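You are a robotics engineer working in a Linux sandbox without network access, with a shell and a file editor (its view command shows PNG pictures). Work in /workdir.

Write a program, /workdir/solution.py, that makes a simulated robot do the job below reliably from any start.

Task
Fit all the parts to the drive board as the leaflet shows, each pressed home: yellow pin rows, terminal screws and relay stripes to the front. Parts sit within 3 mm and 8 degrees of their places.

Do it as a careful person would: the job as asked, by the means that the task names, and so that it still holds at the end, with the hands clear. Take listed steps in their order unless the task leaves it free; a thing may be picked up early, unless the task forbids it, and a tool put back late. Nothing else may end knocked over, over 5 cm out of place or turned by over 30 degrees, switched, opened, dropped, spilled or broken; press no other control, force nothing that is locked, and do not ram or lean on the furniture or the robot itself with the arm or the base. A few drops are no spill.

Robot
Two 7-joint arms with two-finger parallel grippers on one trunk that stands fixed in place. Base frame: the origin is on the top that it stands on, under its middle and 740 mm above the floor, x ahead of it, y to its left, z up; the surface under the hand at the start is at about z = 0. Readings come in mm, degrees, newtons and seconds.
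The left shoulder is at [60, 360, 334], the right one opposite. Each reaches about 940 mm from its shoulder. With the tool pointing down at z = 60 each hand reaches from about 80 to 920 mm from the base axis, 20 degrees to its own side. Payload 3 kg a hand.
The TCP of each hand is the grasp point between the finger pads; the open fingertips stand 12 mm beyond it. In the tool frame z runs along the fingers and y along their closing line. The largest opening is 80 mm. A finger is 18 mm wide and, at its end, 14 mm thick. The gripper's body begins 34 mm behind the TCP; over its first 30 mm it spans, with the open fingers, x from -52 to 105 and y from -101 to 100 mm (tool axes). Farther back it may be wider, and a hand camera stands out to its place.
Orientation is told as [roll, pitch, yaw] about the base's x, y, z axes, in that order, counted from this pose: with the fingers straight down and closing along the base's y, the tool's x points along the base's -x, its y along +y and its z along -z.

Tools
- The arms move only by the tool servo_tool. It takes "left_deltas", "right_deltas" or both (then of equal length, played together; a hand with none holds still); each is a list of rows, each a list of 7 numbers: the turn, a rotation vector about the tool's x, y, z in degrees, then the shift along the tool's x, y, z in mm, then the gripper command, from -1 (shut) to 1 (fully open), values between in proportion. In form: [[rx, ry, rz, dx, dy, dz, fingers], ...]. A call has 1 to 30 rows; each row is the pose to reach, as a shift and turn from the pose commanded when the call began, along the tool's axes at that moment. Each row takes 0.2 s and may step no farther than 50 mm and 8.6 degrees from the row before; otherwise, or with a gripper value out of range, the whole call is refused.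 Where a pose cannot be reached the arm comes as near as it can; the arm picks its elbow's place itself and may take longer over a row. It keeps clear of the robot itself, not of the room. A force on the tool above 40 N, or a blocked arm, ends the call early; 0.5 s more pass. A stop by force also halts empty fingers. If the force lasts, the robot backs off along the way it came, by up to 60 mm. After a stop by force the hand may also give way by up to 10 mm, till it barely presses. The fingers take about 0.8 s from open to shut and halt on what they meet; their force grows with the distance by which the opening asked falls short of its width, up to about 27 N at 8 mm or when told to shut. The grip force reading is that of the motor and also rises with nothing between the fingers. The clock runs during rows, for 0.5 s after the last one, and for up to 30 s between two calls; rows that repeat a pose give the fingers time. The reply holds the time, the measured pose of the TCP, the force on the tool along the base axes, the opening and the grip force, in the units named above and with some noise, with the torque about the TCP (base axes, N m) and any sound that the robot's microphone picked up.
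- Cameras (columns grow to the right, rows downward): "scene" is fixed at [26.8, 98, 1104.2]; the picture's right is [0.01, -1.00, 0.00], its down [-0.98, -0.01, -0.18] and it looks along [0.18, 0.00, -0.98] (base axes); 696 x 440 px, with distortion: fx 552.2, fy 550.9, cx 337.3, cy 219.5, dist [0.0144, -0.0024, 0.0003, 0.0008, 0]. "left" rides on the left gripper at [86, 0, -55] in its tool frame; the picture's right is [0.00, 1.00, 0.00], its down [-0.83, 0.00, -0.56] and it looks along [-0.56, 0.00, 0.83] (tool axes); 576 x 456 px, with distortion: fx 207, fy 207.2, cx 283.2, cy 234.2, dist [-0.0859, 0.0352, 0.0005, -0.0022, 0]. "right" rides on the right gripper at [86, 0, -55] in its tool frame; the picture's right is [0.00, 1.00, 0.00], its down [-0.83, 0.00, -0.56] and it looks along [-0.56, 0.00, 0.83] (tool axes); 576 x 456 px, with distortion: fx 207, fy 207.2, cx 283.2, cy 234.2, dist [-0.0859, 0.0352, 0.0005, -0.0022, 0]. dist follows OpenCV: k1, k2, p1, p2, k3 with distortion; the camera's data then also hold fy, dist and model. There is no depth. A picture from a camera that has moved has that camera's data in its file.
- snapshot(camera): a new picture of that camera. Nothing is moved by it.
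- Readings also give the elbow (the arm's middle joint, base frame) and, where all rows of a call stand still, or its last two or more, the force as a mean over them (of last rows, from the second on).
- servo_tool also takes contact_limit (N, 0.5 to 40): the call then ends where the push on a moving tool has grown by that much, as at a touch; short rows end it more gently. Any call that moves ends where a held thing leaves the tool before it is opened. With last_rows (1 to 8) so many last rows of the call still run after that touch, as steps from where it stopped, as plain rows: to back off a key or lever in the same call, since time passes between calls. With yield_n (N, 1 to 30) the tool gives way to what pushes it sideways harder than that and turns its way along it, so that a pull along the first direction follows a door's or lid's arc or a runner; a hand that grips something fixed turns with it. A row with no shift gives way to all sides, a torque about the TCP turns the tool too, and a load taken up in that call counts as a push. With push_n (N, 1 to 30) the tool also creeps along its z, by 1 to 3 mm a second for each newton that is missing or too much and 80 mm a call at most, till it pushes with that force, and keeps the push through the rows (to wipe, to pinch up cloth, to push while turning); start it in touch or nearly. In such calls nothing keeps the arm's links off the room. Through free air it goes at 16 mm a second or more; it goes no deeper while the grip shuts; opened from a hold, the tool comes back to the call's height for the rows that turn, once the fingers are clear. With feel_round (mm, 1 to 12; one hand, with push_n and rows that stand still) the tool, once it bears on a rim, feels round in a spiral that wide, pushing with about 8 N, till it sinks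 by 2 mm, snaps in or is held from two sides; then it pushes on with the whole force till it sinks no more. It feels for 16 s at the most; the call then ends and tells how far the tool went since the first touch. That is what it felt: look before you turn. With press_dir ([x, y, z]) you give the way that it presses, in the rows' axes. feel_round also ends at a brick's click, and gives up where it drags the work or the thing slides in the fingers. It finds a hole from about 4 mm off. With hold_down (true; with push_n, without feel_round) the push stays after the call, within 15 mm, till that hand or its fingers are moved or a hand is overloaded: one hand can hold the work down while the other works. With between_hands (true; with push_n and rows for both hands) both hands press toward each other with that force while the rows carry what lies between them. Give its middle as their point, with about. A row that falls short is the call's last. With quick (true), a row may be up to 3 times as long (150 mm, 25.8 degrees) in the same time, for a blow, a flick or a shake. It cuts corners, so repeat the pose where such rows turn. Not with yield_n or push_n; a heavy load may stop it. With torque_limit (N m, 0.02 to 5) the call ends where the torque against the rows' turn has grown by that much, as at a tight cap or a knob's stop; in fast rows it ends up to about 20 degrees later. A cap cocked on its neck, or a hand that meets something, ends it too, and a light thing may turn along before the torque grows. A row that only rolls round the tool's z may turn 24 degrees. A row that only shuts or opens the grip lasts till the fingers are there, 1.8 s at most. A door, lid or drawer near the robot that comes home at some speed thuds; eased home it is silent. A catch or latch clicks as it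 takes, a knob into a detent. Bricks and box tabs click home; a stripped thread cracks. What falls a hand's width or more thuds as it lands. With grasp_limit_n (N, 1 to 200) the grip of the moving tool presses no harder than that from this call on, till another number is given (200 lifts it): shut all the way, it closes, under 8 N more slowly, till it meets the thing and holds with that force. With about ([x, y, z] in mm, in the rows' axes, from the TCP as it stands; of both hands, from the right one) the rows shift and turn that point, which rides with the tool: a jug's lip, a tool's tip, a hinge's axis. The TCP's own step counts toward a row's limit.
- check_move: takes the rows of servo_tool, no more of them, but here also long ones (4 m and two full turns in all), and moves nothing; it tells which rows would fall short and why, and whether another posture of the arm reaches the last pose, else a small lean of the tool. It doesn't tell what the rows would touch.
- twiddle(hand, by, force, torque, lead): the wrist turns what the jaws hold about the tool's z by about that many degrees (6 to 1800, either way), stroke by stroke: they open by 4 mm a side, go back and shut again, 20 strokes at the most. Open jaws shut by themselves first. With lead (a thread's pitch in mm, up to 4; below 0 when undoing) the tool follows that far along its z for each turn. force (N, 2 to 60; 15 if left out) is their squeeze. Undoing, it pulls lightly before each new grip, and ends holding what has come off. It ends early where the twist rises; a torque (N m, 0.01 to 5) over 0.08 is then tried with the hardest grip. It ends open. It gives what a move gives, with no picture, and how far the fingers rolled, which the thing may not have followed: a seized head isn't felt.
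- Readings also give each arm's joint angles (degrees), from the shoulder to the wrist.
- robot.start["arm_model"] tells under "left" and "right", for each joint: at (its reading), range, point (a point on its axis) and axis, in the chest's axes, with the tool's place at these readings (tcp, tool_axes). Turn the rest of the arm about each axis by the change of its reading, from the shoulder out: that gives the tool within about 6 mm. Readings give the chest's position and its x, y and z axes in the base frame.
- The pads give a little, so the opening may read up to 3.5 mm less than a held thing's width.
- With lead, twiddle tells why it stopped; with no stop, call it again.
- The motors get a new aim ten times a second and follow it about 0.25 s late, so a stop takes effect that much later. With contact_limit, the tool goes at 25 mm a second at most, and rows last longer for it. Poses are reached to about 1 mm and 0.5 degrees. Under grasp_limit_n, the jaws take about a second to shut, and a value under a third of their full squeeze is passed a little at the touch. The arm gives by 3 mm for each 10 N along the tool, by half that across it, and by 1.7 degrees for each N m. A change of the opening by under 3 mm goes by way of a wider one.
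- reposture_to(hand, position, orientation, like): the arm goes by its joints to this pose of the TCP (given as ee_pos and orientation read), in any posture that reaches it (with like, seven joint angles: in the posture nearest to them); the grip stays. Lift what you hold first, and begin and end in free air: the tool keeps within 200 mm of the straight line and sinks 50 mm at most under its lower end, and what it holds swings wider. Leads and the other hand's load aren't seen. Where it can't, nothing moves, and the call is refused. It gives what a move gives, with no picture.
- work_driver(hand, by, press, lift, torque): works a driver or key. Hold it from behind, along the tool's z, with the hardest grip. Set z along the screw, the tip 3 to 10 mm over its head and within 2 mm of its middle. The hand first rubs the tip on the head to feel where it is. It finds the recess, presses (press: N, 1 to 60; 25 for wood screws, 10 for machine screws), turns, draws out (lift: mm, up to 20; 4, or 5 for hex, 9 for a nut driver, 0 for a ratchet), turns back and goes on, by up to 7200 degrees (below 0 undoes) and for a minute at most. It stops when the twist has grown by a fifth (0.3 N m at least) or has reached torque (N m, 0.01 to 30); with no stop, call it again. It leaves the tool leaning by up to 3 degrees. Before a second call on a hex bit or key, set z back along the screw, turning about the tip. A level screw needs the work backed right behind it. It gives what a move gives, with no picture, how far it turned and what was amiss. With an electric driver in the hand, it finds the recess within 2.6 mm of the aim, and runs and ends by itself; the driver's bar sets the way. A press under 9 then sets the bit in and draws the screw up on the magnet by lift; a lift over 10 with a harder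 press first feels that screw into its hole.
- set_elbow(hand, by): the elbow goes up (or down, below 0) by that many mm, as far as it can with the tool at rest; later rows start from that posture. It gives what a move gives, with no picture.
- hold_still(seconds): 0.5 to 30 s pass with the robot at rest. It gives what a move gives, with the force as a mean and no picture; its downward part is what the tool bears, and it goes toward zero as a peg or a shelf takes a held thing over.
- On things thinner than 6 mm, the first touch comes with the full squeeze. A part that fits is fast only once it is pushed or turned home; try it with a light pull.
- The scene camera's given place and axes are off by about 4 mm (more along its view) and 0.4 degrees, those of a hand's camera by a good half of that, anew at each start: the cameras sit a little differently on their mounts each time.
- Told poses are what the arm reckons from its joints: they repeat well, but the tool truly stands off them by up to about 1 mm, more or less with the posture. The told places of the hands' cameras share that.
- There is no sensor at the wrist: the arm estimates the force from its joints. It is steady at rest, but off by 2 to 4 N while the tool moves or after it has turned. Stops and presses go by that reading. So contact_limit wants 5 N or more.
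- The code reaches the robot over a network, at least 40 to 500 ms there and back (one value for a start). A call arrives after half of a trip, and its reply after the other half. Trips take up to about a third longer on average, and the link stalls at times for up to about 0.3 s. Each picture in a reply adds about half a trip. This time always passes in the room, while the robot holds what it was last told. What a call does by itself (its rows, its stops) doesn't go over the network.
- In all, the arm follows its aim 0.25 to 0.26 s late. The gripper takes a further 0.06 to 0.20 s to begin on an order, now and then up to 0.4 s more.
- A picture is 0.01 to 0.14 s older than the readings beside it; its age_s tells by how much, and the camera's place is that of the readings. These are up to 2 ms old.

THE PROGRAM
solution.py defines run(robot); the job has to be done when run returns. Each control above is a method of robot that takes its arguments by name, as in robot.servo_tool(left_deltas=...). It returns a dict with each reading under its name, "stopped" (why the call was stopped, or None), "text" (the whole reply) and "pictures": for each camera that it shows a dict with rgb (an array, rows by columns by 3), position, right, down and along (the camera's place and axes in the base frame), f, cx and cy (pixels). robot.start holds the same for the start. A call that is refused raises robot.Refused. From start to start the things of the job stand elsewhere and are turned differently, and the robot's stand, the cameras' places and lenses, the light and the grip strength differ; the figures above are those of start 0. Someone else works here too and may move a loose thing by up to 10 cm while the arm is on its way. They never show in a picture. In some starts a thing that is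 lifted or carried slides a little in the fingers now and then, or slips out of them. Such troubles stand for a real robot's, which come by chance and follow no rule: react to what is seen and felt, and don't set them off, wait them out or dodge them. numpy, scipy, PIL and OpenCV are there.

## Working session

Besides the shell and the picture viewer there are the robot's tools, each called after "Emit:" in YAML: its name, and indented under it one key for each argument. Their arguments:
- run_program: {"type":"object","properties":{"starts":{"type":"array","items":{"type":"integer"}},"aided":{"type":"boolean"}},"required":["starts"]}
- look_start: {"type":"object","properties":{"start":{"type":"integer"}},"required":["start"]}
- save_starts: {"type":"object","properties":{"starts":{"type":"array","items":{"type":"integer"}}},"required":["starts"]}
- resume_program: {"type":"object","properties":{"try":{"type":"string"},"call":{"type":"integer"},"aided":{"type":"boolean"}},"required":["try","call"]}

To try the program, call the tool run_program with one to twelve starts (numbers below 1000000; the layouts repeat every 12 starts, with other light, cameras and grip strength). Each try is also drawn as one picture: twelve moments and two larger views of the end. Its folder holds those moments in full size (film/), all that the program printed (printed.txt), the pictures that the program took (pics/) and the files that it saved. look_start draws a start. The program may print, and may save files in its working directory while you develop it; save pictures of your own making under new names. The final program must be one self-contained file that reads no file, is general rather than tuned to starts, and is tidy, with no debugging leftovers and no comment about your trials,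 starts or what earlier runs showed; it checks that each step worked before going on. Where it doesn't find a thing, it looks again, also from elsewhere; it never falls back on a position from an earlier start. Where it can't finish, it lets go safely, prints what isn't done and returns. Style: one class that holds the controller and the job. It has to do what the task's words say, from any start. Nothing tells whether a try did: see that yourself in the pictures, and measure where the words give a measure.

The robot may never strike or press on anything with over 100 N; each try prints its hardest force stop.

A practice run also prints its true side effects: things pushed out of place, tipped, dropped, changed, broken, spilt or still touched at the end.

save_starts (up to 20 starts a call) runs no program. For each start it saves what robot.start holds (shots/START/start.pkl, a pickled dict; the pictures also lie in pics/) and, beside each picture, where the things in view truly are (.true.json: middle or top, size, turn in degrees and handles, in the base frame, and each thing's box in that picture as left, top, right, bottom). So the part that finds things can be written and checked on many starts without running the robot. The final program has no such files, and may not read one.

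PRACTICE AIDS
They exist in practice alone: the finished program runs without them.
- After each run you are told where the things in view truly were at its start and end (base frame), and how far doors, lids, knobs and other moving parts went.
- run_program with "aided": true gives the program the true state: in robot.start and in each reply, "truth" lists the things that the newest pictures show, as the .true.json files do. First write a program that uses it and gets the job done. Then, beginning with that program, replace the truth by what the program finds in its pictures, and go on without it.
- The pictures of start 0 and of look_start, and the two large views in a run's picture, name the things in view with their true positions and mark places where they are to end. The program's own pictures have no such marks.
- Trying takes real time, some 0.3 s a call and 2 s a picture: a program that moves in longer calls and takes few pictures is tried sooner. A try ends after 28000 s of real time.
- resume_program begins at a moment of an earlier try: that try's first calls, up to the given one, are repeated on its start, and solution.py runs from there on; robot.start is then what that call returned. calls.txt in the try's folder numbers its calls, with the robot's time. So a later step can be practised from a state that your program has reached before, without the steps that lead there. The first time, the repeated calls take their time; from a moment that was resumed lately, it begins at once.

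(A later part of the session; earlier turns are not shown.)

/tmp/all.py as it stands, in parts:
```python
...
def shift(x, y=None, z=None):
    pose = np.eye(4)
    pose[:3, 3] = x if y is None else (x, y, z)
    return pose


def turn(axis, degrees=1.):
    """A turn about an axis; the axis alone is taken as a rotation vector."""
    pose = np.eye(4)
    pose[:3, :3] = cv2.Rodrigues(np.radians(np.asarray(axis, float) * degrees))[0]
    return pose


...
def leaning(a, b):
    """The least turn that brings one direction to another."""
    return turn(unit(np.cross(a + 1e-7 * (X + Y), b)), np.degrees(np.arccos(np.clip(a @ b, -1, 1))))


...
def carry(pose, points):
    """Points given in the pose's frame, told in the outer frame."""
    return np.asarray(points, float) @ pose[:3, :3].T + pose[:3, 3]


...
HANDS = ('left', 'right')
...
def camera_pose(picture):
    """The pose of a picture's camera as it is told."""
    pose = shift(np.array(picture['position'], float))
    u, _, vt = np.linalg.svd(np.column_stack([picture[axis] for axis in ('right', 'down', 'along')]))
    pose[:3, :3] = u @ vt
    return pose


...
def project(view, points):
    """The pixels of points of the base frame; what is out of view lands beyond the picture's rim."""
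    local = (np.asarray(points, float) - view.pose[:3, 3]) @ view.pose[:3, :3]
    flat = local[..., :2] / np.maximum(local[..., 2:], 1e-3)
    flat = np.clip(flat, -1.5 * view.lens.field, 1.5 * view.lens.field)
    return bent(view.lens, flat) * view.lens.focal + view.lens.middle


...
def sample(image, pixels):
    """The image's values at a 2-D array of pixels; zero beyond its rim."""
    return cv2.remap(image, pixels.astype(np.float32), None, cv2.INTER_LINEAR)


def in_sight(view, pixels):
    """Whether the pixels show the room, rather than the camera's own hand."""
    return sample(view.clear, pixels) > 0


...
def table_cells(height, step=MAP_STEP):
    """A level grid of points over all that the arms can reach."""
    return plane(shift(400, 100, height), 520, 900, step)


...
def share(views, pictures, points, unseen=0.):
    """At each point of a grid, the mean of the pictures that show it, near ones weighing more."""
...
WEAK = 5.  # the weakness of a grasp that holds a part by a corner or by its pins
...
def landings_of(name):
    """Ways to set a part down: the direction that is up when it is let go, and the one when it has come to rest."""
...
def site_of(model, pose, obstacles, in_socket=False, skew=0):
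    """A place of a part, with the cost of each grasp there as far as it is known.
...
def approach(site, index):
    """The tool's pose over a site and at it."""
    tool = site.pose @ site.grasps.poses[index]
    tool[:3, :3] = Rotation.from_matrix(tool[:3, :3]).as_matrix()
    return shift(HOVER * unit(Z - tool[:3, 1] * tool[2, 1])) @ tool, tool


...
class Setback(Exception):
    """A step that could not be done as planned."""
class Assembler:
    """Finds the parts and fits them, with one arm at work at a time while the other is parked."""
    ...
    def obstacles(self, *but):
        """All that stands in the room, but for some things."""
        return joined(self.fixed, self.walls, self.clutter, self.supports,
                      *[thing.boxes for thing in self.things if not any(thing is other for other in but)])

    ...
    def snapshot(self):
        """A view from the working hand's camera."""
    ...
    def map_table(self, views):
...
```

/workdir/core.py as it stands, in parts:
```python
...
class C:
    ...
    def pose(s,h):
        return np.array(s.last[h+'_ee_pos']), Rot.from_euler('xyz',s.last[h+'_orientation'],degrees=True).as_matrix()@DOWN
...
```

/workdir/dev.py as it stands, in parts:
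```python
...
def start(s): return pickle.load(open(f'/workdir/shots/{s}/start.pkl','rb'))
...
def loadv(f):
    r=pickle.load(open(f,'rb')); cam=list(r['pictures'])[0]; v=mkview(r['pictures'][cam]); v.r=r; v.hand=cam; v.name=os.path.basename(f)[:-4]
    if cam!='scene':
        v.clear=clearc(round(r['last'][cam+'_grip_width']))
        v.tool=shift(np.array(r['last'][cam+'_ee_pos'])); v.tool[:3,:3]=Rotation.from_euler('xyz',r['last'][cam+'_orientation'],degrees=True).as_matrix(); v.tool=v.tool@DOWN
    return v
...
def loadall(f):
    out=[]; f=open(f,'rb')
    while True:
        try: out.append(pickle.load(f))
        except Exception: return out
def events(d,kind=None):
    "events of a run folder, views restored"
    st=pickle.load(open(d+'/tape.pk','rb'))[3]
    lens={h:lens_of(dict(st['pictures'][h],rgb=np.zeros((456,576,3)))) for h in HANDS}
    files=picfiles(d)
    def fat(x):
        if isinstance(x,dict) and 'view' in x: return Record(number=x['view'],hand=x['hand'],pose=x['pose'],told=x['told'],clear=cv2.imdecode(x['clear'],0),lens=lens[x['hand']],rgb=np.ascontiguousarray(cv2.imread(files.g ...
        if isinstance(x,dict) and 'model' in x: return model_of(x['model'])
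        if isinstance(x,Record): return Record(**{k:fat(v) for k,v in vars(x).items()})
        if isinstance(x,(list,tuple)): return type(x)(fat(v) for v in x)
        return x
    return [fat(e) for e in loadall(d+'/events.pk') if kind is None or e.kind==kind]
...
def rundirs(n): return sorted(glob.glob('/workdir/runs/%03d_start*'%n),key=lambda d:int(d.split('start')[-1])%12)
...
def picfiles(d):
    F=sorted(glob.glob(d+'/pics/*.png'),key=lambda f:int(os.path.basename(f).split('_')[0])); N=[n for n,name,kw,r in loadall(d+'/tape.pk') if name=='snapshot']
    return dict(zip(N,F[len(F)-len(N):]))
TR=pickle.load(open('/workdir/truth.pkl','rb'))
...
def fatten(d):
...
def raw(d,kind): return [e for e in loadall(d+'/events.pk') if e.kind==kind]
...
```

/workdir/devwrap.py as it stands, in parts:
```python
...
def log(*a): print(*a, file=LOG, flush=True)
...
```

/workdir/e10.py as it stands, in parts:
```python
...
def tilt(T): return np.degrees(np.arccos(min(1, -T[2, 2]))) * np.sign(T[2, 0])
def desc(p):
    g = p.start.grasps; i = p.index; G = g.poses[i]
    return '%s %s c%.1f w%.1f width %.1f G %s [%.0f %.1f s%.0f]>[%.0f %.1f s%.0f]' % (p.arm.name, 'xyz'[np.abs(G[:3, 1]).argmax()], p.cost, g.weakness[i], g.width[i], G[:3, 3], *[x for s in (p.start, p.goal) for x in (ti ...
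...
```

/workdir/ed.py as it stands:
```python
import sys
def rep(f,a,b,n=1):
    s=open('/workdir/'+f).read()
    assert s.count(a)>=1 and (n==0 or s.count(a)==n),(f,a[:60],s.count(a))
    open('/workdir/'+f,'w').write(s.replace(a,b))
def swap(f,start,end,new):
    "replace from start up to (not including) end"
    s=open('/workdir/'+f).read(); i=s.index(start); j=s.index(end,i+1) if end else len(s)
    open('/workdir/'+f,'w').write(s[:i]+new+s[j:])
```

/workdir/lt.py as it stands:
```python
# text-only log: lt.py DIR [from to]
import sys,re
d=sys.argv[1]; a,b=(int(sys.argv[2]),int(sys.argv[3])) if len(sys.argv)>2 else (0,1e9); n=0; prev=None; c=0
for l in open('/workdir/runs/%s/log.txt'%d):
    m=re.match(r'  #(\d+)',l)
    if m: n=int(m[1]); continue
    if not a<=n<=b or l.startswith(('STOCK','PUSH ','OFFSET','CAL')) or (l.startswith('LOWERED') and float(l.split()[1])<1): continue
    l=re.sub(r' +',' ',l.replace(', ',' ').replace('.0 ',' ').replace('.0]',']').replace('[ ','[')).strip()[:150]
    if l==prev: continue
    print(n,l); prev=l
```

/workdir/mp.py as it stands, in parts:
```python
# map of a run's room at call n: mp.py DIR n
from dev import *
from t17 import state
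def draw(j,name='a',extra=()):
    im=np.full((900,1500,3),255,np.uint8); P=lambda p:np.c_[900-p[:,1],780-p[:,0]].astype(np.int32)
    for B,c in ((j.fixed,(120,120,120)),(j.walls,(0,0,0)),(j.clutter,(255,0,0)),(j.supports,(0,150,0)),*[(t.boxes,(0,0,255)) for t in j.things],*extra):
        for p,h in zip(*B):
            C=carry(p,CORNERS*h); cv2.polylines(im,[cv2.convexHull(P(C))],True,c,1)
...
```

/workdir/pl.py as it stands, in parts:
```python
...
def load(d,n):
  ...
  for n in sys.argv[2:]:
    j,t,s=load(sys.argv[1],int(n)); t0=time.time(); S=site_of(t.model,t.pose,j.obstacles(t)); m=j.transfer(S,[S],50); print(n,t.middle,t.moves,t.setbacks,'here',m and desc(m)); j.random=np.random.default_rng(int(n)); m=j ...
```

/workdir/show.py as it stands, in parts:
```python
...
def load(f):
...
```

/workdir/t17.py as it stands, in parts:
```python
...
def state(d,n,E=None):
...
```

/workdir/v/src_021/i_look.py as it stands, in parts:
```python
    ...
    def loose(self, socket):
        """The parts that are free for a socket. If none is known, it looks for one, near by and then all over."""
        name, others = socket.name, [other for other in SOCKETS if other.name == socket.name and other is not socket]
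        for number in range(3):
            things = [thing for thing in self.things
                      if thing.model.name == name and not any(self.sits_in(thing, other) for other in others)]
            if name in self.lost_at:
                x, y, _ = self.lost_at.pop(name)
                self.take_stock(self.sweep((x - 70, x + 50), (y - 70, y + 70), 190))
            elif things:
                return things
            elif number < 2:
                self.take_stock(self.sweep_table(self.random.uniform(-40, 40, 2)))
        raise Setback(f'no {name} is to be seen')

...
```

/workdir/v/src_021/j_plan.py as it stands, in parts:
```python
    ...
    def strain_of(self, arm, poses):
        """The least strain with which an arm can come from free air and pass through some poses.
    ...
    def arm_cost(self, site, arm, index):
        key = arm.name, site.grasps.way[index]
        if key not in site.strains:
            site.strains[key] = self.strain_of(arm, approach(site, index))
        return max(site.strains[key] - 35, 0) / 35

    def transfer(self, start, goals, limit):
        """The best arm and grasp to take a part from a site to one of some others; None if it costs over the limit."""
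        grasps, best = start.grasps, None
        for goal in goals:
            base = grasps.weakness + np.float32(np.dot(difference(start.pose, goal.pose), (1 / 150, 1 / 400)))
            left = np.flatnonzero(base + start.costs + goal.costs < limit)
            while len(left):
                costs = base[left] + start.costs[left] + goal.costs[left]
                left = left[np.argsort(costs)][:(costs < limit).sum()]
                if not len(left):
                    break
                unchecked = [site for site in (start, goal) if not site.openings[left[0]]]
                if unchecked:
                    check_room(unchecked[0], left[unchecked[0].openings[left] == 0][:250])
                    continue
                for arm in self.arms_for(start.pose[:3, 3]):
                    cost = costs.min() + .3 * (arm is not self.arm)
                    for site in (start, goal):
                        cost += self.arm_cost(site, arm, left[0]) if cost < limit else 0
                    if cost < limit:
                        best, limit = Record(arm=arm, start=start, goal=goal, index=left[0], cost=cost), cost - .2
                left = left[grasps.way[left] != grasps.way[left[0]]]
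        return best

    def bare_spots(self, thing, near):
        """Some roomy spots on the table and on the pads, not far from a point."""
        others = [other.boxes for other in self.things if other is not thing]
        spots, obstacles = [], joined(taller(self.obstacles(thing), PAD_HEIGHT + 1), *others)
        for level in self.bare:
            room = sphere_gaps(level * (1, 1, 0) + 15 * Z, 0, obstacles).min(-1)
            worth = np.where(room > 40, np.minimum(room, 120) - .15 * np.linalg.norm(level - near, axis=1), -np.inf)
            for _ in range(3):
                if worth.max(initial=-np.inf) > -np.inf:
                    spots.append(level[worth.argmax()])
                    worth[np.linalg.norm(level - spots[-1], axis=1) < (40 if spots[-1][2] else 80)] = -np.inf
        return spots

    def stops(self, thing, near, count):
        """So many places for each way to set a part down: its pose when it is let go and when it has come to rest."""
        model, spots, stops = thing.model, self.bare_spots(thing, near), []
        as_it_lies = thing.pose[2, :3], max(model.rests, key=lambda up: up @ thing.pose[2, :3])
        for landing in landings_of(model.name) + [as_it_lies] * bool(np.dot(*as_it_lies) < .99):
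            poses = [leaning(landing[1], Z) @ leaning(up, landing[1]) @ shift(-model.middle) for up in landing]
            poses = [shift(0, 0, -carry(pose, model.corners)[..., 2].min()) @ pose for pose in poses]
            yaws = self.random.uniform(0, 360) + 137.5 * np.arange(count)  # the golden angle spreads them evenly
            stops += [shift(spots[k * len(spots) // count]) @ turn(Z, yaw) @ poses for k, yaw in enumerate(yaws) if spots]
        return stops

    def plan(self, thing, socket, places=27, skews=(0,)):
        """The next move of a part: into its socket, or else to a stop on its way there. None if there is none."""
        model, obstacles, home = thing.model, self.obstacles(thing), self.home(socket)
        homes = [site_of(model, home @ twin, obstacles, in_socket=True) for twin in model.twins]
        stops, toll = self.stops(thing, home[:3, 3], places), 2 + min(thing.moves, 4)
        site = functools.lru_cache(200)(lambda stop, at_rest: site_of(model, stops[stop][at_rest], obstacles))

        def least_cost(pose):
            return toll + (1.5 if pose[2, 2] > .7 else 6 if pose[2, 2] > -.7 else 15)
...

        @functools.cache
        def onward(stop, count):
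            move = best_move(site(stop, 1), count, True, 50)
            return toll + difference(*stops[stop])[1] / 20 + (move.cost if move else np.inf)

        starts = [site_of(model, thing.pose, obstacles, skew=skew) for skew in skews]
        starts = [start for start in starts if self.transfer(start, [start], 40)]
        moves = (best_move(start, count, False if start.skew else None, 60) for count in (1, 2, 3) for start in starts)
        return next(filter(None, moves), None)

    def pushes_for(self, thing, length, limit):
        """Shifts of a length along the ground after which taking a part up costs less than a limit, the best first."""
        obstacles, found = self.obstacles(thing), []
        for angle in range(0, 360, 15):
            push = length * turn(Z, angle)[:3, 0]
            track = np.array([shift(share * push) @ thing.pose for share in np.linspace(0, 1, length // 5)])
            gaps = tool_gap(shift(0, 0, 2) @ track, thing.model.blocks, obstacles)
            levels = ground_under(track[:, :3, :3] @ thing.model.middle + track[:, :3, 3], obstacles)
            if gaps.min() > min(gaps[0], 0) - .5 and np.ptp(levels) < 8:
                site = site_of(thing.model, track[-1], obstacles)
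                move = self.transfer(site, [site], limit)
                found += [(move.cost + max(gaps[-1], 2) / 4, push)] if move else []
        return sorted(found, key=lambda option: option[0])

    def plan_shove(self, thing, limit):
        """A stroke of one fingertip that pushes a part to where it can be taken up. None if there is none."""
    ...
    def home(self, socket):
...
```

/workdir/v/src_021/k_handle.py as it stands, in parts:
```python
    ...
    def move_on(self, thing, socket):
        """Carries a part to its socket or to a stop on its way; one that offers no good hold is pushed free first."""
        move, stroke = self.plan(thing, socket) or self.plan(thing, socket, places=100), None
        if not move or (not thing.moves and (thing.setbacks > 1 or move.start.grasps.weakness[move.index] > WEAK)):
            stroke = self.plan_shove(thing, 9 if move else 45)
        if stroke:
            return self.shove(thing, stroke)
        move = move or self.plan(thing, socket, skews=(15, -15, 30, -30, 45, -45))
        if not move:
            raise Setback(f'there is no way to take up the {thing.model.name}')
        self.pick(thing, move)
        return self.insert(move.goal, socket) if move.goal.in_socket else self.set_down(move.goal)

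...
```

```bash
cd /workdir && python - <<'E'
from ed import *
rep('src/j_plan.py','''        key = arm.name, site.grasps.way[index]
        if key not in site.strains:
            site.strains[key] = self.strain_of(arm, approach(site, index))
        return max(site.strains[key] - 35, 0) / 35
''','''        """What a grasp at a site costs an arm. A way that neither arm can manage is struck off there."""
        way = site.grasps.way[index]
        if (arm.name, way) not in site.strains:
            site.strains[arm.name, way] = self.strain_of(arm, approach(site, index))
            if all(site.strains.get((hand, way)) == np.inf for hand in HANDS):
                site.costs[site.grasps.way == way] = np.inf
        return max(site.strains[arm.name, way] - 35, 0) / 35
''',1)
rep('src/j_plan.py','''            left = np.flatnonzero(base + start.costs + goal.costs < limit)
''','''            left = np.flatnonzero(base + start.costs + goal.costs < limit)
            sites = (goal, start) if goal.in_socket else (start, goal)
''',1)
rep('src/j_plan.py','''unchecked = [site for site in (start, goal) if''','''unchecked = [site for site in sites if''',1)
rep('src/j_plan.py','''                    for site in (start, goal):
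                        cost +=''','''                    for site in sites:
                        cost +=''',1)
E
cat > b.py <<'E'
from pl import *
j,t,s=load(sys.argv[1],int(sys.argv[2])); model=t.model; ob=j.obstacles(t); home=j.home(s)
homes=[site_of(model,home@tw,ob,in_socket=True) for tw in model.twins]
print([len(b) for b in j.bare],len(landings_of(model.name)),len(homes[0].costs))
up=landings_of(model.name)[0][1]; P=leaning(up,Z)@shift(-model.middle); P=shift(0,0,-carry(P,model.corners)[...,2].min())@P
R=np.random.default_rng(0)
for lv in j.bare:
    if not len(lv): continue
    t0=time.time(); ok=[]
    for k in range(300):
        p=R.choice(lv); y=R.uniform(0,360); S=site_of(model,shift(p)@turn(Z,y)@P,ob); m=j.transfer(S,homes,16)
        if m: T=S.pose@S.grasps.poses[m.index]; ok.append((*p.round().tolist(),round(np.degrees(np.arctan2(-T[1,2],-T[0,2]))),m.arm.name[0],round(float(m.cost),1)))
    print(lv.min(0),lv.max(0),len(ok),'%.0fs'%(time.time()-t0),ok[:12])
E
python b.py 021_start124 837
```

```text
[379, 122, 218] 10 124744
[ 152. -728.    0.] [632. 728.   0.] 0 4s []
[200.   56.   14.5] [312.  184.   14.5] 0 3s []
[216.  592.   14.5] [328.  704.   14.5] 0 3s []
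```

```bash
cd /workdir && python b.py 021_start124 1604; python lt.py 020_start112 | grep -A14 "FILL red blade" | grep -v AGAIN | cut -c1-150;  python lt.py 021_start127 | grep -A14 "FILL red blade" | grep -v AGAIN| cut -c1-150; cat > c.py <<'E'
from mp import *
ims=[]
for d in ('020_start112','021_start127'):
    draw(state('/workdir/runs/'+d,500),'a'); ims.append(cv2.imread('v/a.png')[:450,:640])
ims+= [cv2.resize(cv2.imread('runs/%s/pics/000_scene.png'%d),(640,450)) for d in ('021_start124','021_start127')]
cv2.imwrite('v/a.png',np.vstack([np.hstack(ims[:2]),np.hstack(ims[2:])]))
for L in range(12): print(L,[(t['centre'],t['yaw'],t['tilt'],t.get('size')) for t in TR[L] if 'leaflet' in t['name']])
E
python c.py
```

```text
[379, 122, 218] 10 124744
[ 152. -728.    0.] [632. 728.   0.] 0 4s []
[200.   56.   14.5] [312.  184.   14.5] 0 4s []
[216.  592.   14.5] [328.  704.   14.5] 0 4s []
752 FILL red blade fuse 90 18
758 FIT red blade fuse e1.7 c1.6 r0.00 a0 rest [154.2 163.1 2.3] [-178.5 86.3] TRUE [155 162 2] 0 87
758 NUDGE red blade fuse [154.2 163.1 2.3] right [-20. -34.6 0. ] c13 o63 t9
774 FIT red blade fuse e1.7 c1.2 r0.00 a0 rest [149.9 139.3 2.3] [11.7 86.3] TRUE [151 139 2] 12 87
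774 NUDGE red blade fuse [149.9 139.3 2.3] right [-20. -34.6 0. ] c10.7 o62 t-2
790 FIT red blade fuse e1.8 c1.4 r0.00 a0 rest [144.2 113.5 2.4] [-167.5 86.3] TRUE [145 113 2] 13 87
790 NUDGE red blade fuse [144.2 113.5 2.4] right [-28.3 28.3 0. ] c8 o64 t-13
793 LOWERED 11.2
799 FIT red blade fuse e1.6 c1.5 r0.00 a0 rest [144.3 113.6 2.5] [-167.4 86.3] TRUE [145 113 2] 13 87
799 NUDGE red blade fuse [144.3 113.6 2.5] right [-28.3 28.3 0. ] c9.1 o73 t-14
802 LOWERED 11.1
811 FIT red blade fuse e1.5 c1.5 r0.00 a0 rest [144. 113.3 2.3] [-166.1 86.3] TRUE [145 113 2] 13 87
811 NUDGE red blade fuse [144. 113.3 2.3] right [-28.3 28.3 0. ] c8.4 o79 t-11
814 LOWERED 11.9
820 FIT red blade fuse e1.6 c1.7 r0.00 a0 rest [144.2 113.5 2.2] [-167.3 86.3] TRUE [145 113 2] 13 87
837 FILL red blade fuse 90 18
851 FIT red blade fuse e2.5 c1.5 r0.00 a0 rest [41.4 218.2 1.4] [-135.7 86.3] TRUE [42 218 2] 44 87
851 PLAN left x c26 w4.4 width 18.5 G [-0. -13.5 19.3] [46 3.3 s147]>[46 1.2 s17] @[235 25 16] t86
874 FIT red blade fuse e1.4 c1.8 r0.00 a0 rest [232.2 15.5 16.8] [162.2 86.3] TRUE [232 16 17] -18 87
874 PLAN left x c9.4 w3.2 width 18.5 G [-0. -11.7 19.7] [56 2.5 s45]>[-30 2 s15] SOCKET
891 PUSHED 7.7 snap
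912 FIT red blade fuse e1.3 c1.5 r0.00 a0 rest [287.4 200.1 33.2] [90. 0.] TRUE [288 200 34] -90 1
912 FILLED red blade fuse
912 FILL orange terminal plug 90 54
926 FIT orange terminal plug e1.9 c1.5 r0.71 a0 rest [378.6 323.6 9.8] [-48.9 0. ] TRUE [379 324 10] -49 0
926 PLAN right x c12.4 w3.7 width 9.8 G [-0. -14.3 25.7] [25 6.3 s17]>[25 1.4 s23] SOCKET
0 [([584.0, 209.0, 133.0], -87.0, 0, [420.0, 193.0, 265.0]), ([554.0, -495.0, 133.0], -90.0, 0, [420.0, 193.0, 265.0])]
1 [([587.0, 79.0, 133.0], -95.0, 0, [420.0, 193.0, 265.0]), ([554.0, -495.0, 133.0], -90.0, 0, [420.0, 193.0, 265.0])]
2 [([605.0, 187.0, 133.0], -86.0, 0, [420.0, 193.0, 265.0]), ([554.0, -495.0, 133.0], -90.0, 0, [420.0, 193.0, 265.0])]
3 [([605.0, 88.0, 133.0], -98.0, 0, [420.0, 193.0, 265.0]), ([554.0, -495.0, 133.0], -90.0, 0, [420.0, 193.0, 265.0])]
4 [([504.0, -245.0, 133.0], -90.0, 0, [420.0, 193.0, 265.0]), ([557.0, 483.0, 133.0], -91.0, 0, [420.0, 193.0, 265.0])]
5 [([586.0, 161.0, 133.0], -92.0, 0, [420.0, 193.0, 265.0]), ([554.0, -395.0, 133.0], -90.0, 0, [420.0, 193.0, 265.0])]
6 [([620.0, 291.0, 133.0], -95.0, 0, [420.0, 193.0, 265.0]), ([554.0, -295.0, 133.0], -90.0, 0, [420.0, 193.0, 265.0])]
7 [([520.0, 198.0, 133.0], -93.0, 0, [420.0, 193.0, 265.0]), ([504.0, -345.0, 133.0], -90.0, 0, [420.0, 193.0, 265.0])]
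8 [([609.0, 351.0, 133.0], -94.0, 0, [420.0, 193.0, 265.0]), ([554.0, -295.0, 133.0], -90.0, 0, [420.0, 193.0, 265.0])]
9 [([630.0, 179.0, 133.0], -92.0, 0, [420.0, 193.0, 265.0]), ([554.0, -395.0, 133.0], -90.0, 0, [420.0, 193.0, 265.0])]
10 [([612.0, 271.0, 133.0], -88.0, 0, [420.0, 193.0, 265.0]), ([554.0, -395.0, 133.0], -90.0, 0, [420.0, 193.0, 265.0])]
11 [([617.0, 288.0, 133.0], -93.0, 0, [420.0, 193.0, 265.0]), ([554.0, -395.0, 133.0], -90.0, 0, [420.0, 193.0, 265.0])]
```

View /workdir/v/a.png

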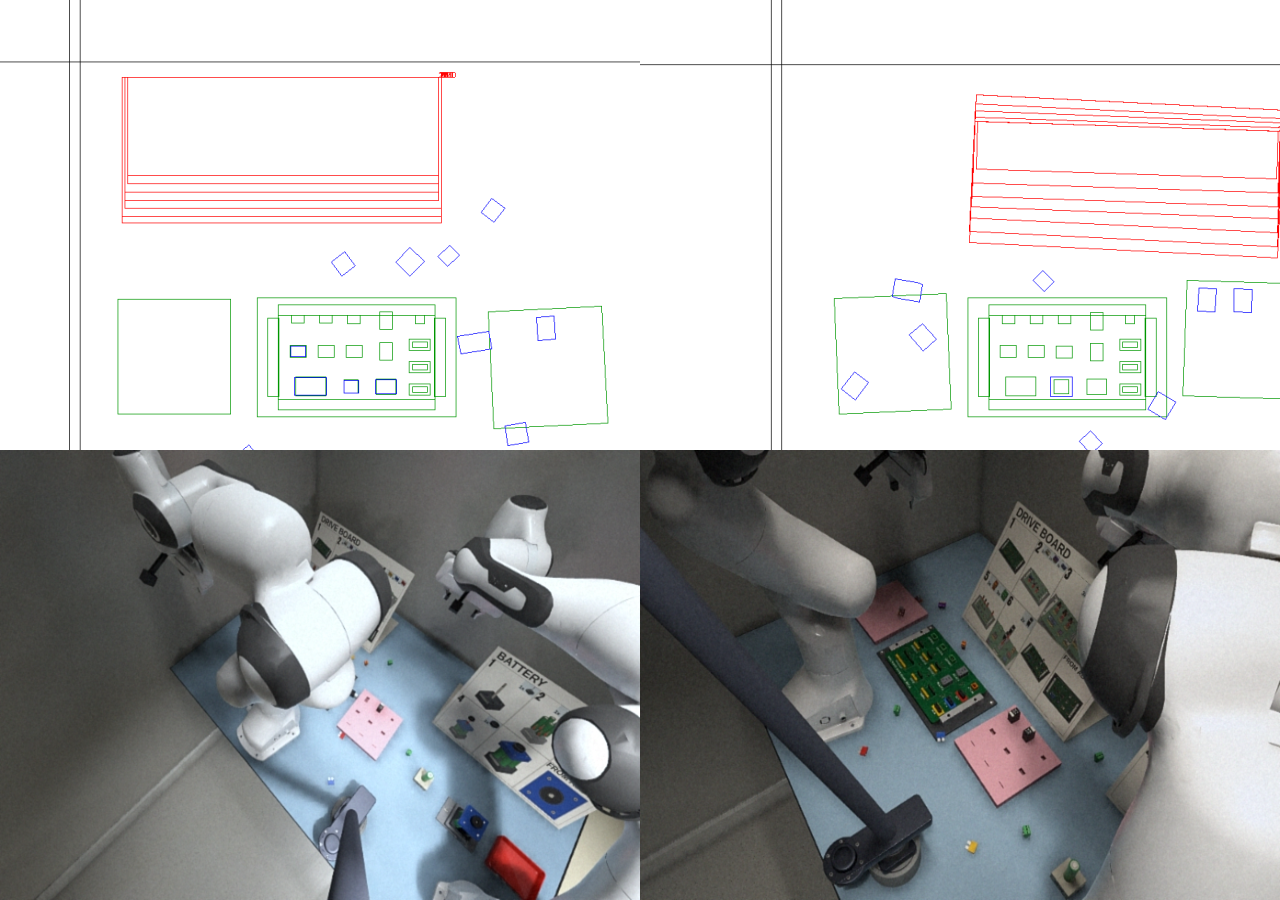

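```bash
cd /workdir && grep -ln "find_clutter\|map_table\|lean_of" *.py; cat t12.py | head -50; grep CAL runs/021_start124/log.txt
```

```text
solution.py
t11.py
from dev import *
from multiprocessing import Pool
W=pickle.load(open('worlds.pkl','rb'))
W[3].parts.append(('purple gyro module',shift(315,333,11)@turn(Z,55)@turn(X,180)))
def world(L):
    r=Record(start=dict(start(0)))
    for h in HANDS: r.start[h+'_joint angles']=PARKED
    j=Assembler(r); w=W[L]; vars(j).update(vars(w)); j.arm=j.arms[0]
    j.things=[Record(model=model_of(n),socket=None,moves=0) for n,p in w.parts]
    for t,(n,p) in zip(j.things,w.parts): put(t,p)
    return j
def put(t,p): t.pose=p; t.boxes=placed(p,t.model.boxes); t.middle=carry(p,t.model.middle); t.examined=True
def tilt(T): return np.degrees(np.arccos(min(1,-T[2,2])))*np.sign(T[2,0])
def desc(p):
    g=p.start.grasps; i=p.index; G=g.poses[i]
    return '%s %s c%.1f w%.1f [%.0f %.1f s%.0f]>[%.0f %.1f s%.0f]'%(p.arm.name[0],'xyz'[np.abs(G[:3,1]).argmax()],p.cost,g.weakness[i],*[x for s in (p.start,p.goal) for x in (tilt(s.pose@G),s.costs[i],s.strains[p.arm.name,g.way[i]])])+(' skew%d'%p.start.skew if p.start.skew else '')+('' if p.goal.in_socket else ' @%s t%.0f'%(p.goal.pose[:3,3].round().astype(int),yt(p.goal.pose)[1]))
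def job(L):
    j=world(L); out=[]; T=time.time()
    for s in SOCKETS:
        t=next(t for t in j.things if t.model.name==s.name and not t.socket); o='L%d %s %s t%.0f'%(L,s.name[:10],t.middle.round().astype(int),yt(t.pose)[1]); t0=time.time(); c=0
        for k in range(4):
            try: p=j.plan(t,s)
            except Setback as e: o+=' FAIL'; c=99; break
            o+=' | '+desc(p); put(t,p.goal.pose); t.moves+=1; j.arm=p.arm; c+=p.cost
            if p.goal.in_socket: break
        put(t,j.home(s)); t.socket=s
        if c>float(sys.argv[1]): out.append(o+' %.0fs'%(time.time()-t0))
    print('\n'.join(out),'total %.0f'%(time.time()-T),flush=True)
if __name__=='__main__': Pool(2).map(job,eval(sys.argv[2]),1)
CAL left [ 0.   0.  -0.6] [0. 0. 0.] [ 2.7 -0.6 -0. ] [-0.   0.4 -0. ] [269.8 389.9  21.5] [  0.    0.  -90.1]
CAL right [-0.7  0.3 -1.6] [ 0.  -0.  -0.1] [0.9 4.4 2. ] [-0.4  0.2 -0.1] [269.8 389.9  21.5] [  0.    0.  -90.1]
```

```bash
cd /workdir && cat > sv.py <<'E'
# rebuild the survey views of a run: survey_views(d) -> (job, views)
from dev import *
import re
def survey_views(d):
    e=fatten(d)(raw(d,'stock')[0]); T=loadall(d+'/tape.pk'); files=picfiles(d); st=T[0][3]
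    st={**st,'pictures':{c:dict(p,rgb=np.zeros((456,576,3))) for c,p in st['pictures'].items()}}
    j=Assembler(Record(start=st)); j.board=e.board
    for l in open(d+'/log.txt'):
        if l.startswith('CAL'):
            a=j.arms[HANDS.index(l.split()[1])]; v=np.array(re.findall(r'-?\d+\.\d*',l),float)
            for k,name in ((0,'frame'),(6,'mount')):
                P=shift(v[k:k+3]); P[:3,:3]=Rotation.from_euler('xyz',v[k+3:k+6],degrees=True).as_matrix(); setattr(a,name,P)
    V=[]; first=min(v.number for v in e.views)
    for n,name,kw,r in T:
        if n>=first: break
        if isinstance(r,dict) and 'time' in r: j.reading=r
        if name=='snapshot' and r['pictures'][kw['camera']]['position'][2]>260:
            h=kw['camera']; j.arm=j.arms[HANDS.index(h)]; p=dict(r['pictures'][h],rgb=cv2.imread(files[n])[...,::-1])
            j.robot.snapshot=lambda camera:{'pictures':{h:p}}; V.append(j.snapshot())
    return j,V,e.views
E
cat > a.py <<'E'
from sv import *
import dev
from multiprocessing import Pool
def lean_of(views, details, foot):
    front = table_cells(0)[foot.any(1), foot.argmax(1)[foot.any(1)]]
    leans, heights = np.arange(0, .6, .04), np.arange(30., 200, 4)[:, None, None]
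    agreement = np.array([np.mean(share(views, details, front + heights * (Z + lean * X)) ** 2) for lean in leans])
    OUT.append('  y%.0f %.2f %.2f %s'%(front[:,1].mean(),leans[np.argmax(agreement)],max(agreement)/np.median(agreement),(agreement/np.median(agreement)*10).round().astype(int)))
    return leans[np.argmax(agreement)] if max(agreement) > 1.3 * np.median(agreement) else 0.
dev.lean_of=lean_of
def job(d):
    global OUT
    OUT=[]; j,V,N=survey_views(d); j.map_table(V+N); print(d[-12:],len(V),len(N),*OUT,flush=True)
Pool(2).map(job,rundirs(21)+rundirs(20),1)
E
time python a.py
```

```text
021_start121 12 12   y78 0.52 2.15 [10 10  9  8  8  8  8  8 11 12 12 14 17 21 20]   y-522 0.52 1.33 [ 7  8  9 10 10 10  9 10 10 11 12 13 13 13 12]
021_start123 12 14   y90 0.52 1.93 [ 6  6  5  5  5  8 10 10 10 11 12 15 17 19 17]   y-520 0.52 1.29 [ 7  8  9 10 10  9 10  9  9 10 11 12 12 13 11]
021_start124 12 12   y-318 0.40 3.32 [ 7  8  7  8  8  8  9 10 12 18 33 28 27 24 19]   y490 0.32 1.22 [ 5  5  5  5  5  5  9 12 12 11 10 11 11 11 10]
021_start125 12 13   y-466 0.56 2.43 [ 6  6  7  9 10  9 10  9 10 13 18 21 22 24 24]   y164 0.52 2.20 [10  9  7  7  8  9 10 10 11 13 15 16 18 22 19]
021_start127 12 14   y-418 0.40 2.23 [ 6  6  6  8  8  8  8 10 12 22 22 22 21 19 16]   y204 0.52 2.02 [10  8  8  8 10  9  9  9 10 13 14 14 16 20 18]
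021_start129 12 13   y-468 0.40 2.44 [ 7  8  8  9  9  9  9 10 12 17 24 23 22 23 22]   y180 0.52 1.51 [ 4  4  4  4  4  6  8 10 10 10 10 12 14 15 14]
021_start130 12 13   y-468 0.52 4.39 [ 8  9  9  9  9  9  9 10 15 20 32 36 40 44 41]   y272 0.52 1.47 [ 4  5  4  4  5  5  8 11 10 10 11 12 14 15 13]
021_start131 12 13   y-468 0.40 2.23 [ 8  8  8  9 10  9  9 10 12 14 22 20 20 20 17]   y286 0.52 1.51 [ 4  4  4  5  6  7  8 10 12 10 10 12 14 15 13]
020_start120 10 13   y-520 0.52 1.39 [ 6  7  7  8  9 10  9 10 10 11 13 13 13 14 13]   y214 0.52 1.51 [ 9 10  6  6  7  7  7  8 12 12 11 11 13 15 14]
020_start110 10 12   y-520 0.56 1.35 [ 8  9 10 10 10 10  8  8 10  9 10 11 12 13 14]   y188 0.52 1.38 [ 5  5  5  5  5  7  9 13 11 10 10 11 12 14 13]
020_start112 10 13   y-318 0.40 2.67 [ 9 10 10  9  9  8  9 10 13 18 27 24 22 23 21]   y496 0.32 1.36 [ 5  5  5  5  6  6  8 12 14 12 10 10 11 10 10]
020_start114 10 13   y-370 0.40 3.21 [ 7  8  7  7 10 10 11  8  9 10 32 31 29 28 26]   y298 0.28 1.38 [ 6  6  6  6  7  8 10 14 11 10 11 12 13 13 12]
020_start115 10 14   y-416 0.40 2.81 [ 7  8  8  9 10 10 12  8  9 13 28 27 26 24 21]   y202 0.52 1.95 [10 10 10  9  9  9  8  8  9 10 13 12 14 20 19]
020_start116 10 13   y-366 0.40 4.68 [ 7  7  7  7  8  8  8 10 16 34 47 42 41 38 30]   y354 0.52 1.38 [ 6  5  5  5  6  7  8 11 12 10 11 12 13 14 13]
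real	1m36.544s
user	2m52.812s
sys	0m8.410s
```

```bash
cd /workdir && cat > a.py <<'E'
from sv import *
import dev
from multiprocessing import Pool
def lean_of(views, details, foot):
    front = table_cells(0)[foot.any(1), foot.argmax(1)[foot.any(1)]]
    leans, heights = np.arange(0, .7, .04), np.arange(30., 200, 4)[:, None, None]
    agreement=[]
    for lean in leans:
        pixels=[project(view, front + heights * (Z + lean * X)) for view in views]
        seen=np.array([sample(d,p)*in_sight(v,p) for v,d,p in zip(views,details,pixels)])
        own=(seen**2).sum()
        agreement.append(((seen.sum(0)**2).sum()-own)/((np.abs(seen).sum(0)**2).sum()-own+1))
    agreement=np.array(agreement)
    OUT.append('  y%.0f %.2f %s'%(front[:,1].mean(),leans[np.argmax(agreement)],(agreement*10).round().astype(int)))
    return leans[np.argmax(agreement)] if max(agreement) > 1.3 * np.median(agreement) else 0.
dev.lean_of=lean_of
def job(d):
    global OUT
    OUT=[]; j,V,N=survey_views(d); j.map_table(V+N); print(d[-12:],len(V),len(N),*OUT,flush=True)
    if '021' in d:
        OUT=[]
        for a in j.arms: a.frame=a.mount=np.eye(4)
        j.map_table(V); print('     overview   ',*OUT,flush=True)
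Pool(2).map(job,rundirs(21)+rundirs(20),1)
E
time python a.py
```

```text
021_start121 12 12   y78 0.52 [1 1 1 2 2 3 3 3 3 3 4 5 6 7 6 4 3 2]   y-522 0.52 [2 1 2 1 2 2 1 1 1 2 2 3 4 4 2 1 0 0]
021_start123 12 14   y90 0.48 [1 1 1 2 2 2 2 3 3 4 5 6 7 7 5 4 3 2]   y-520 0.48 [1 1 1 1 2 1 1 1 2 2 3 4 5 4 3 1 1 1]
     overview      y-522 0.56 [3 3 3 3 3 3 3 3 3 3 4 4 4 6 7 4 2 1]   y78 0.56 [1 1 2 2 3 3 3 3 3 2 3 4 5 6 7 6 4 3]
     overview      y-520 0.52 [0 0 1 1 2 2 2 3 3 4 4 4 5 7 6 3 2 1]   y88 0.48 [1 0 1 1 1 2 1 2 3 4 5 6 6 5 4 3 2 2]
021_start124 12 12   y-318 0.48 [2 2 2 1 2 1 1 1 2 4 5 6 6 6 3 2 1 0]   y490 0.48 [2 2 2 3 3 3 3 3 3 5 6 7 7 6 5 5 4 3]
021_start125 12 13   y-466 0.52 [2 2 2 2 2 2 1 1 1 1 2 3 4 5 5 3 2 1]   y164 0.48 [1 1 2 2 2 2 3 2 3 4 5 6 7 7 5 4 2 2]
     overview      y-322 0.44 [2 2 2 2 2 1 2 1 1 3 3 4 4 3 4 3 2 1]   y490 0.36 [2 2 2 3 2 2 2 2 3 3 3 3 3 3 2 2 2 2]
     overview      y-468 0.52 [2 2 2 2 2 2 2 2 2 3 4 4 5 7 7 4 2 1]   y154 0.56 [1 1 1 2 2 2 2 2 2 2 3 4 6 7 7 6 5 4]
021_start129 12 13   y-468 0.52 [2 2 2 2 1 1 1 2 2 2 3 3 3 3 3 2 1 0]   y180 0.48 [1 2 2 3 3 2 2 3 3 4 6 7 8 8 7 6 5 4]
021_start127 12 14   y-418 0.48 [2 2 1 2 3 3 2 2 2 2 3 3 4 3 2 1 1 1]   y204 0.52 [2 2 1 2 2 2 2 2 3 4 5 6 7 7 5 4 3 2]
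     overview      y-468 0.52 [2 3 3 3 2 2 1 2 2 3 3 4 5 5 3 2 1 1]   y176 0.48 [2 2 3 3 3 2 2 2 3 4 6 7 7 7 6 5 4 4]
     overview      y-418 0.52 [0 1 1 1 0 1 1 1 1 2 3 4 5 7 7 4 2 1]   y196 0.52 [2 2 1 2 2 2 2 2 3 4 4 6 7 7 6 4 3 2]
021_start130 12 13   y-468 0.52 [2 2 1 1 1 2 1 1 1 2 3 4 5 6 6 3 2 1]   y272 0.48 [1 2 2 2 2 2 2 2 3 4 6 7 8 8 7 5 4 4]
021_start131 12 13   y-468 0.52 [1 1 1 1 2 2 1 1 1 2 3 3 3 3 3 1 1 0]   y286 0.48 [1 2 2 2 3 3 3 3 3 4 6 7 7 7 6 4 3 3]
     overview      y-470 0.56 [1 1 1 1 1 1 1 0 0 2 3 2 3 5 7 5 3 2]   y272 0.56 [1 1 2 2 2 2 2 2 2 2 3 5 6 7 7 7 6 5]
     overview      y-468 0.56 [2 2 2 3 2 2 2 2 2 3 4 4 4 6 6 4 2 1]   y290 0.52 [1 2 3 3 3 3 3 3 3 3 3 4 5 5 5 5 4 4]
020_start110 10 12   y-520 0.56 [2 1 1 1 3 3 2 2 1 0 1 2 3 3 3 3 2 2]   y188 0.48 [1 2 2 3 3 3 3 3 4 5 6 7 8 8 7 6 5 4]
020_start120 10 13   y-520 0.52 [2 2 3 2 2 3 3 2 1 0 2 3 4 4 3 2 1 1]   y214 0.48 [1 1 2 2 2 2 2 2 3 4 5 7 8 8 7 5 4 3]
020_start112 10 13   y-318 0.48 [2 2 2 1 1 1 1 1 1 3 4 5 5 5 4 2 1 1]   y496 0.48 [2 2 2 3 3 3 3 3 4 5 6 7 7 6 5 5 4 3]
020_start114 10 13   y-370 0.52 [1 1 1 1 2 1 0 0 0 1 2 4 4 5 4 2 1 1]   y298 0.48 [1 2 2 3 3 2 2 2 3 4 6 7 7 7 6 5 4 4]
020_start115 10 14   y-416 0.52 [1 2 1 1 1 0 1 0 0 1 1 2 3 3 2 1 0 0]   y202 0.52 [1 1 1 1 2 2 2 3 4 4 5 6 7 7 6 4 3 2]
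020_start116 10 13   y-366 0.48 [0 0 0 1 1 1 1 1 2 3 4 4 5 4 2 1 0 0]   y354 0.48 [1 1 2 2 3 3 2 3 3 4 5 6 7 7 6 5 4 3]
real	1m45.150s
user	3m13.278s
sys	0m8.733s
```

```bash
cd /workdir && python - <<'E'
from ed import *
rep('src/f_room.py','''    leans, heights = np.arange(0, .6, .04), np.arange(30., 200, 4)[:, None, None]
    agreement = [np.mean(share(views, details, front + heights * (Z + lean * X)) ** 2) for lean in leans]
''','''    leans, heights, agreement = np.arange(0, .6, .04), np.arange(30., 200, 4)[:, None, None], []
    for lean in leans:
        places = [project(view, front + heights * (Z + lean * X)) for view in views]
        seen = np.array([sample(detail, at) * in_sight(view, at) for view, detail, at in zip(views, details, places)])
        alike, most = ((values.sum(0) ** 2 - (values ** 2).sum(0)).sum() for values in (seen, np.abs(seen)))
        agreement.append(alike / (most + 1))
''',1)
E
cat > b.py <<'E'
from pl import *
from sv import survey_views
def remapped(d,n):
    j,t,s=load(d,n); f='/tmp/map_%s.pk'%d
    if not os.path.exists(f):
        k,V,N=survey_views('/workdir/runs/'+d); k.map_table(V+N); pickle.dump((k.walls,k.clutter,k.supports,k.bare),open(f,'wb'))
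    j.walls,j.clutter,j.supports,j.bare=pickle.load(open(f,'rb')); return j,t,s
if __name__=='__main__':
  j,t,s=remapped(sys.argv[1],int(sys.argv[2])); model=t.model; ob=j.obstacles(t); home=j.home(s)
  homes=[site_of(model,home@tw,ob,in_socket=True) for tw in model.twins]
  print([len(b) for b in j.bare],np.round(landings_of(model.name),2).reshape(-1,6).tolist(),len(homes[0].costs))
  up=t.pose[2,:3]; P=leaning(up,Z)@shift(-model.middle); P=shift(0,0,-carry(P,model.corners)[...,2].min())@P
  R=np.random.default_rng(0)
  for lv in j.bare:
    if not len(lv): continue
    t0=time.time(); ok=[]
    for k in range(300):
        p=R.choice(lv); y=R.uniform(0,360); S=site_of(model,shift(p)@turn(Z,y)@P,ob); m=j.transfer(S,homes,16)
        if m: T=S.pose@S.grasps.poses[m.index]; ok.append((*p.round().astype(int).tolist(),round(np.degrees(np.arctan2(-T[1,2],-T[0,2]))),round(tilt(T)),m.arm.name[0],round(float(m.cost),1)))
    print(lv.min(0),lv.max(0),len(ok),'%.0fs'%(time.time()-t0),ok[:8])
E
python b.py 021_start124 837 & python b.py 021_start127 852; wait
```

```text
[330, 114, 186] [[-0.17, 0.0, 0.98, 0.0, -1.0, 0.06], [-0.42, 0.0, 0.91, 0.0, -1.0, 0.06], [0.42, 0.0, 0.91, 0.0, -1.0, 0.06], [-0.0, 1.0, 0.06, -0.0, 1.0, 0.06], [0.0, -1.0, 0.06, 0.0, -1.0, 0.06], [1.0, 0.0, 0.0, 1.0, 0.0, 0.0], [-1.0, 0.0, -0.0, -1.0, 0.0, -0.0], [-0.91, 0.0, -0.42, -1.0, 0.0, -0.0], [0.91, 0.0, -0.42, 1.0, 0.0, 0.0], [0.0, 0.0, -1.0, 0.0, 0.0, -1.0]] 124744
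[ 152. -504.    0.] [632. 648.   0.] 0 2s []
[232.  -16.   14.5] [352.   96.   14.5] 16 5s [(264, -8, 14, -66, 56, 'r', 11.6), (320, 16, 14, -96, 56, 'r', 12.1), (272, 32, 14, 160, 56, 'r', 9.8), (256, 0, 14, 137, 56, 'r', 15.4), (264, 48, 14, 149, 56, 'r', 9.5), (248, 24, 14, 152, 56, 'r', 11.1), (312, 8, 14, -90, 56, 'r', 12.5), (248, 24, 14, -81, 56, 'r', 14.0)]
[216.  480.   14.5] [336.  600.   14.5] 7 4s [(320, 560, 14, 5, 56, 'l', 10.4), (328, 504, 14, 23, 61, 'l', 10.1), (328, 576, 14, -16, 56, 'l', 11.5), (288, 552, 14, 6, 56, 'l', 11.5), (304, 544, 14, 20, 56, 'l', 10.3), (312, 592, 14, -1, 61, 'l', 10.7), (296, 536, 14, 12, 56, 'l', 10.4)]
[382, 123, 218] [[-0.17, 0.0, 0.98, 0.0, -1.0, 0.06], [-0.42, 0.0, 0.91, 0.0, -1.0, 0.06], [0.42, 0.0, 0.91, 0.0, -1.0, 0.06], [-0.0, 1.0, 0.06, -0.0, 1.0, 0.06], [0.0, -1.0, 0.06, 0.0, -1.0, 0.06], [1.0, 0.0, 0.0, 1.0, 0.0, 0.0], [-1.0, 0.0, -0.0, -1.0, 0.0, -0.0], [-0.91, 0.0, -0.42, -1.0, 0.0, -0.0], [0.91, 0.0, -0.42, 1.0, 0.0, 0.0], [0.0, 0.0, -1.0, 0.0, 0.0, -1.0]] 124744
[ 152. -728.    0.] [632. 744.   0.] 19 3s [(408, 24, 0, 116, 46, 'r', 10.0), (344, -24, 0, 76, 51, 'r', 11.3), (472, 72, 0, 166, 46, 'r', 9.8), (600, 136, 0, -147, 46, 'r', 12.4), (456, 72, 0, 136, 46, 'r', 12.1), (632, 152, 0, -145, 46, 'r', 10.7), (184, -56, 0, 94, 46, 'r', 14.2), (616, 136, 0, -158, 46, 'r', 10.3)]
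[200.   56.   14.5] [312.  184.   14.5] 84 12s [(280, 88, 14, 154, 46, 'r', 14.3), (208, 88, 14, -128, 46, 'r', 14.2), (280, 72, 14, -73, 46, 'r', 9.8), (224, 120, 14, -172, 51, 'r', 9.3), (224, 168, 14, -154, 46, 'r', 9.3), (200, 136, 14, 33, 46, 'r', 11.8), (272, 96, 14, -150, 46, 'r', 10.9), (240, 88, 14, -172, 46, 'r', 11.7)]
[216.  592.   14.5] [328.  704.   14.5] 132 13s [(216, 648, 14, -175, 56, 'l', 10.6), (256, 664, 14, -175, 51, 'l', 11.3), (216, 656, 14, -27, 46, 'l', 10.4), (264, 608, 14, -3, 46, 'l', 11.6), (288, 696, 14, -161, 46, 'l', 12.4), (256, 600, 14, 146, 46, 'l', 9.7), (312, 656, 14, -85, 46, 'l', 11.5), (248, 600, 14, 16, 46, 'l', 10.0)]
```

```bash
cd /workdir && python - <<'E'
from ed import *
f='src/j_plan.py'
rep(f,'''    def bare_spots(self, thing, near):
        """Some roomy spots on the table and on the pads, not far from a point."""''','''    def bare_spots(self, thing, near, count):
        """So many roomy spots on the table and on each pad, not far from a point."""''',1)
rep(f,'''            for _ in range(3):
                if worth''','''            for _ in range(count):
                if worth''',1)
rep(f,'''                    worth[np.linalg.norm(level - spots[-1], axis=1) < (40 if spots[-1][2] else 80)] = -np.inf
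''','''                    apart = 70 / np.sqrt(count) if spots[-1][2] else 80
                    worth[np.linalg.norm(level - spots[-1], axis=1) < apart] = -np.inf
''',1)
rep(f,'self.bare_spots(thing, near), []','self.bare_spots(thing, near, count // 9), []',1)
rep(f,'def plan(self, thing, socket, places=27, skews=(0,)):','def plan(self, thing, socket, places=27, counts=(1, 2, 3), skews=(0,)):',1)
rep(f,'for count in (1, 2, 3) for start','for count in counts for start',1)
rep(f,'''    def pushes_for(''','''    def hold_cost(self, model, pose, obstacles, limit):
        """What it costs to take a part up and set it down again at a pose, up to a limit."""
        site = site_of(model, pose, obstacles)
        move = self.transfer(site, [site], limit)
        return move.cost if move else limit

    def pushes_for(''',1)
rep(f,'''                site = site_of(thing.model, track[-1], obstacles)
                move = self.transfer(site, [site], limit)
                found += [(move.cost + max(gaps[-1], 2) / 4, push)] if move else []
''','''                cost = self.hold_cost(thing.model, track[-1], obstacles, limit)
                found += [(cost + max(gaps[-1], 2) / 4, push)] if cost < limit else []
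''',1)
f='src/k_handle.py'
rep(f,'''        move, stroke = self.plan(thing, socket) or self.plan(thing, socket, places=100), None
        if not move or (not thing.moves and (thing.setbacks > 1 or move.start.grasps.weakness[move.index] > WEAK)):
            stroke = self.plan_shove(thing, 9 if move else 45)
''','''        move = self.plan(thing, socket) or self.plan(thing, socket, 270, counts=(1,)) or self.plan(thing, socket, 54)
        stroke = None
        if not move:
            stroke = self.plan_shove(thing, self.hold_cost(thing.model, thing.pose, self.obstacles(thing), 47) - 2)
        elif not thing.moves and (thing.setbacks > 1 or move.start.grasps.weakness[move.index] > WEAK):
            stroke = self.plan_shove(thing, 9)
''',1)
rep('src/i_look.py','''        raise Setback(f'no {name} is to be seen')''','''        self.mistakes[name].clear()
        raise Setback(f'no {name} is to be seen')''',1)
E
cat > c.py <<'E'
from b import *
for seed in range(4):
    j,t,s=remapped(sys.argv[1],int(sys.argv[2])); j.random=np.random.default_rng(seed); t0=time.time()
    m=j.plan(t,s) or print('again',time.time()-t0) or j.plan(t,s,270,counts=(1,)); print(sys.argv[1],m and desc(m),'%.0fs'%(time.time()-t0),flush=True)
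E
sed -i 's/j.plan(t,s,100)/j.plan(t,s,270,(1,))/; s/,time.time()-t0, np.round(j.bare_spots.*$/,time.time()-t0)/' pl.py
python c.py 021_start124 837 & python c.py 021_start127 852; wait
```

```text
again 0.7955853939056396
021_start124 None 1s
again 0.10297632217407227
021_start124 None 0s
again 0.08865976333618164
021_start124 None 0s
again 0.1062314510345459
021_start124 None 0s
021_start127 r x c29.9 w4.4 [46 3.3 s158]>[46 1.2 s64] @[262  -7  16] t86 3s
again 2.327562093734741
021_start127 r x c33.9 w4.4 [46 3.3 s158]>[-41 2.2 s47] @[231 -17  16] t10 20s
021_start127 r x c31.0 w4.4 [46 3.3 s158]>[46 1.2 s112] @[272 -12  16] t86 3s
021_start127 r x c30.5 w4.4 [46 3.3 s158]>[46 1.2 s99] @[230  25  16] t86 2s
```

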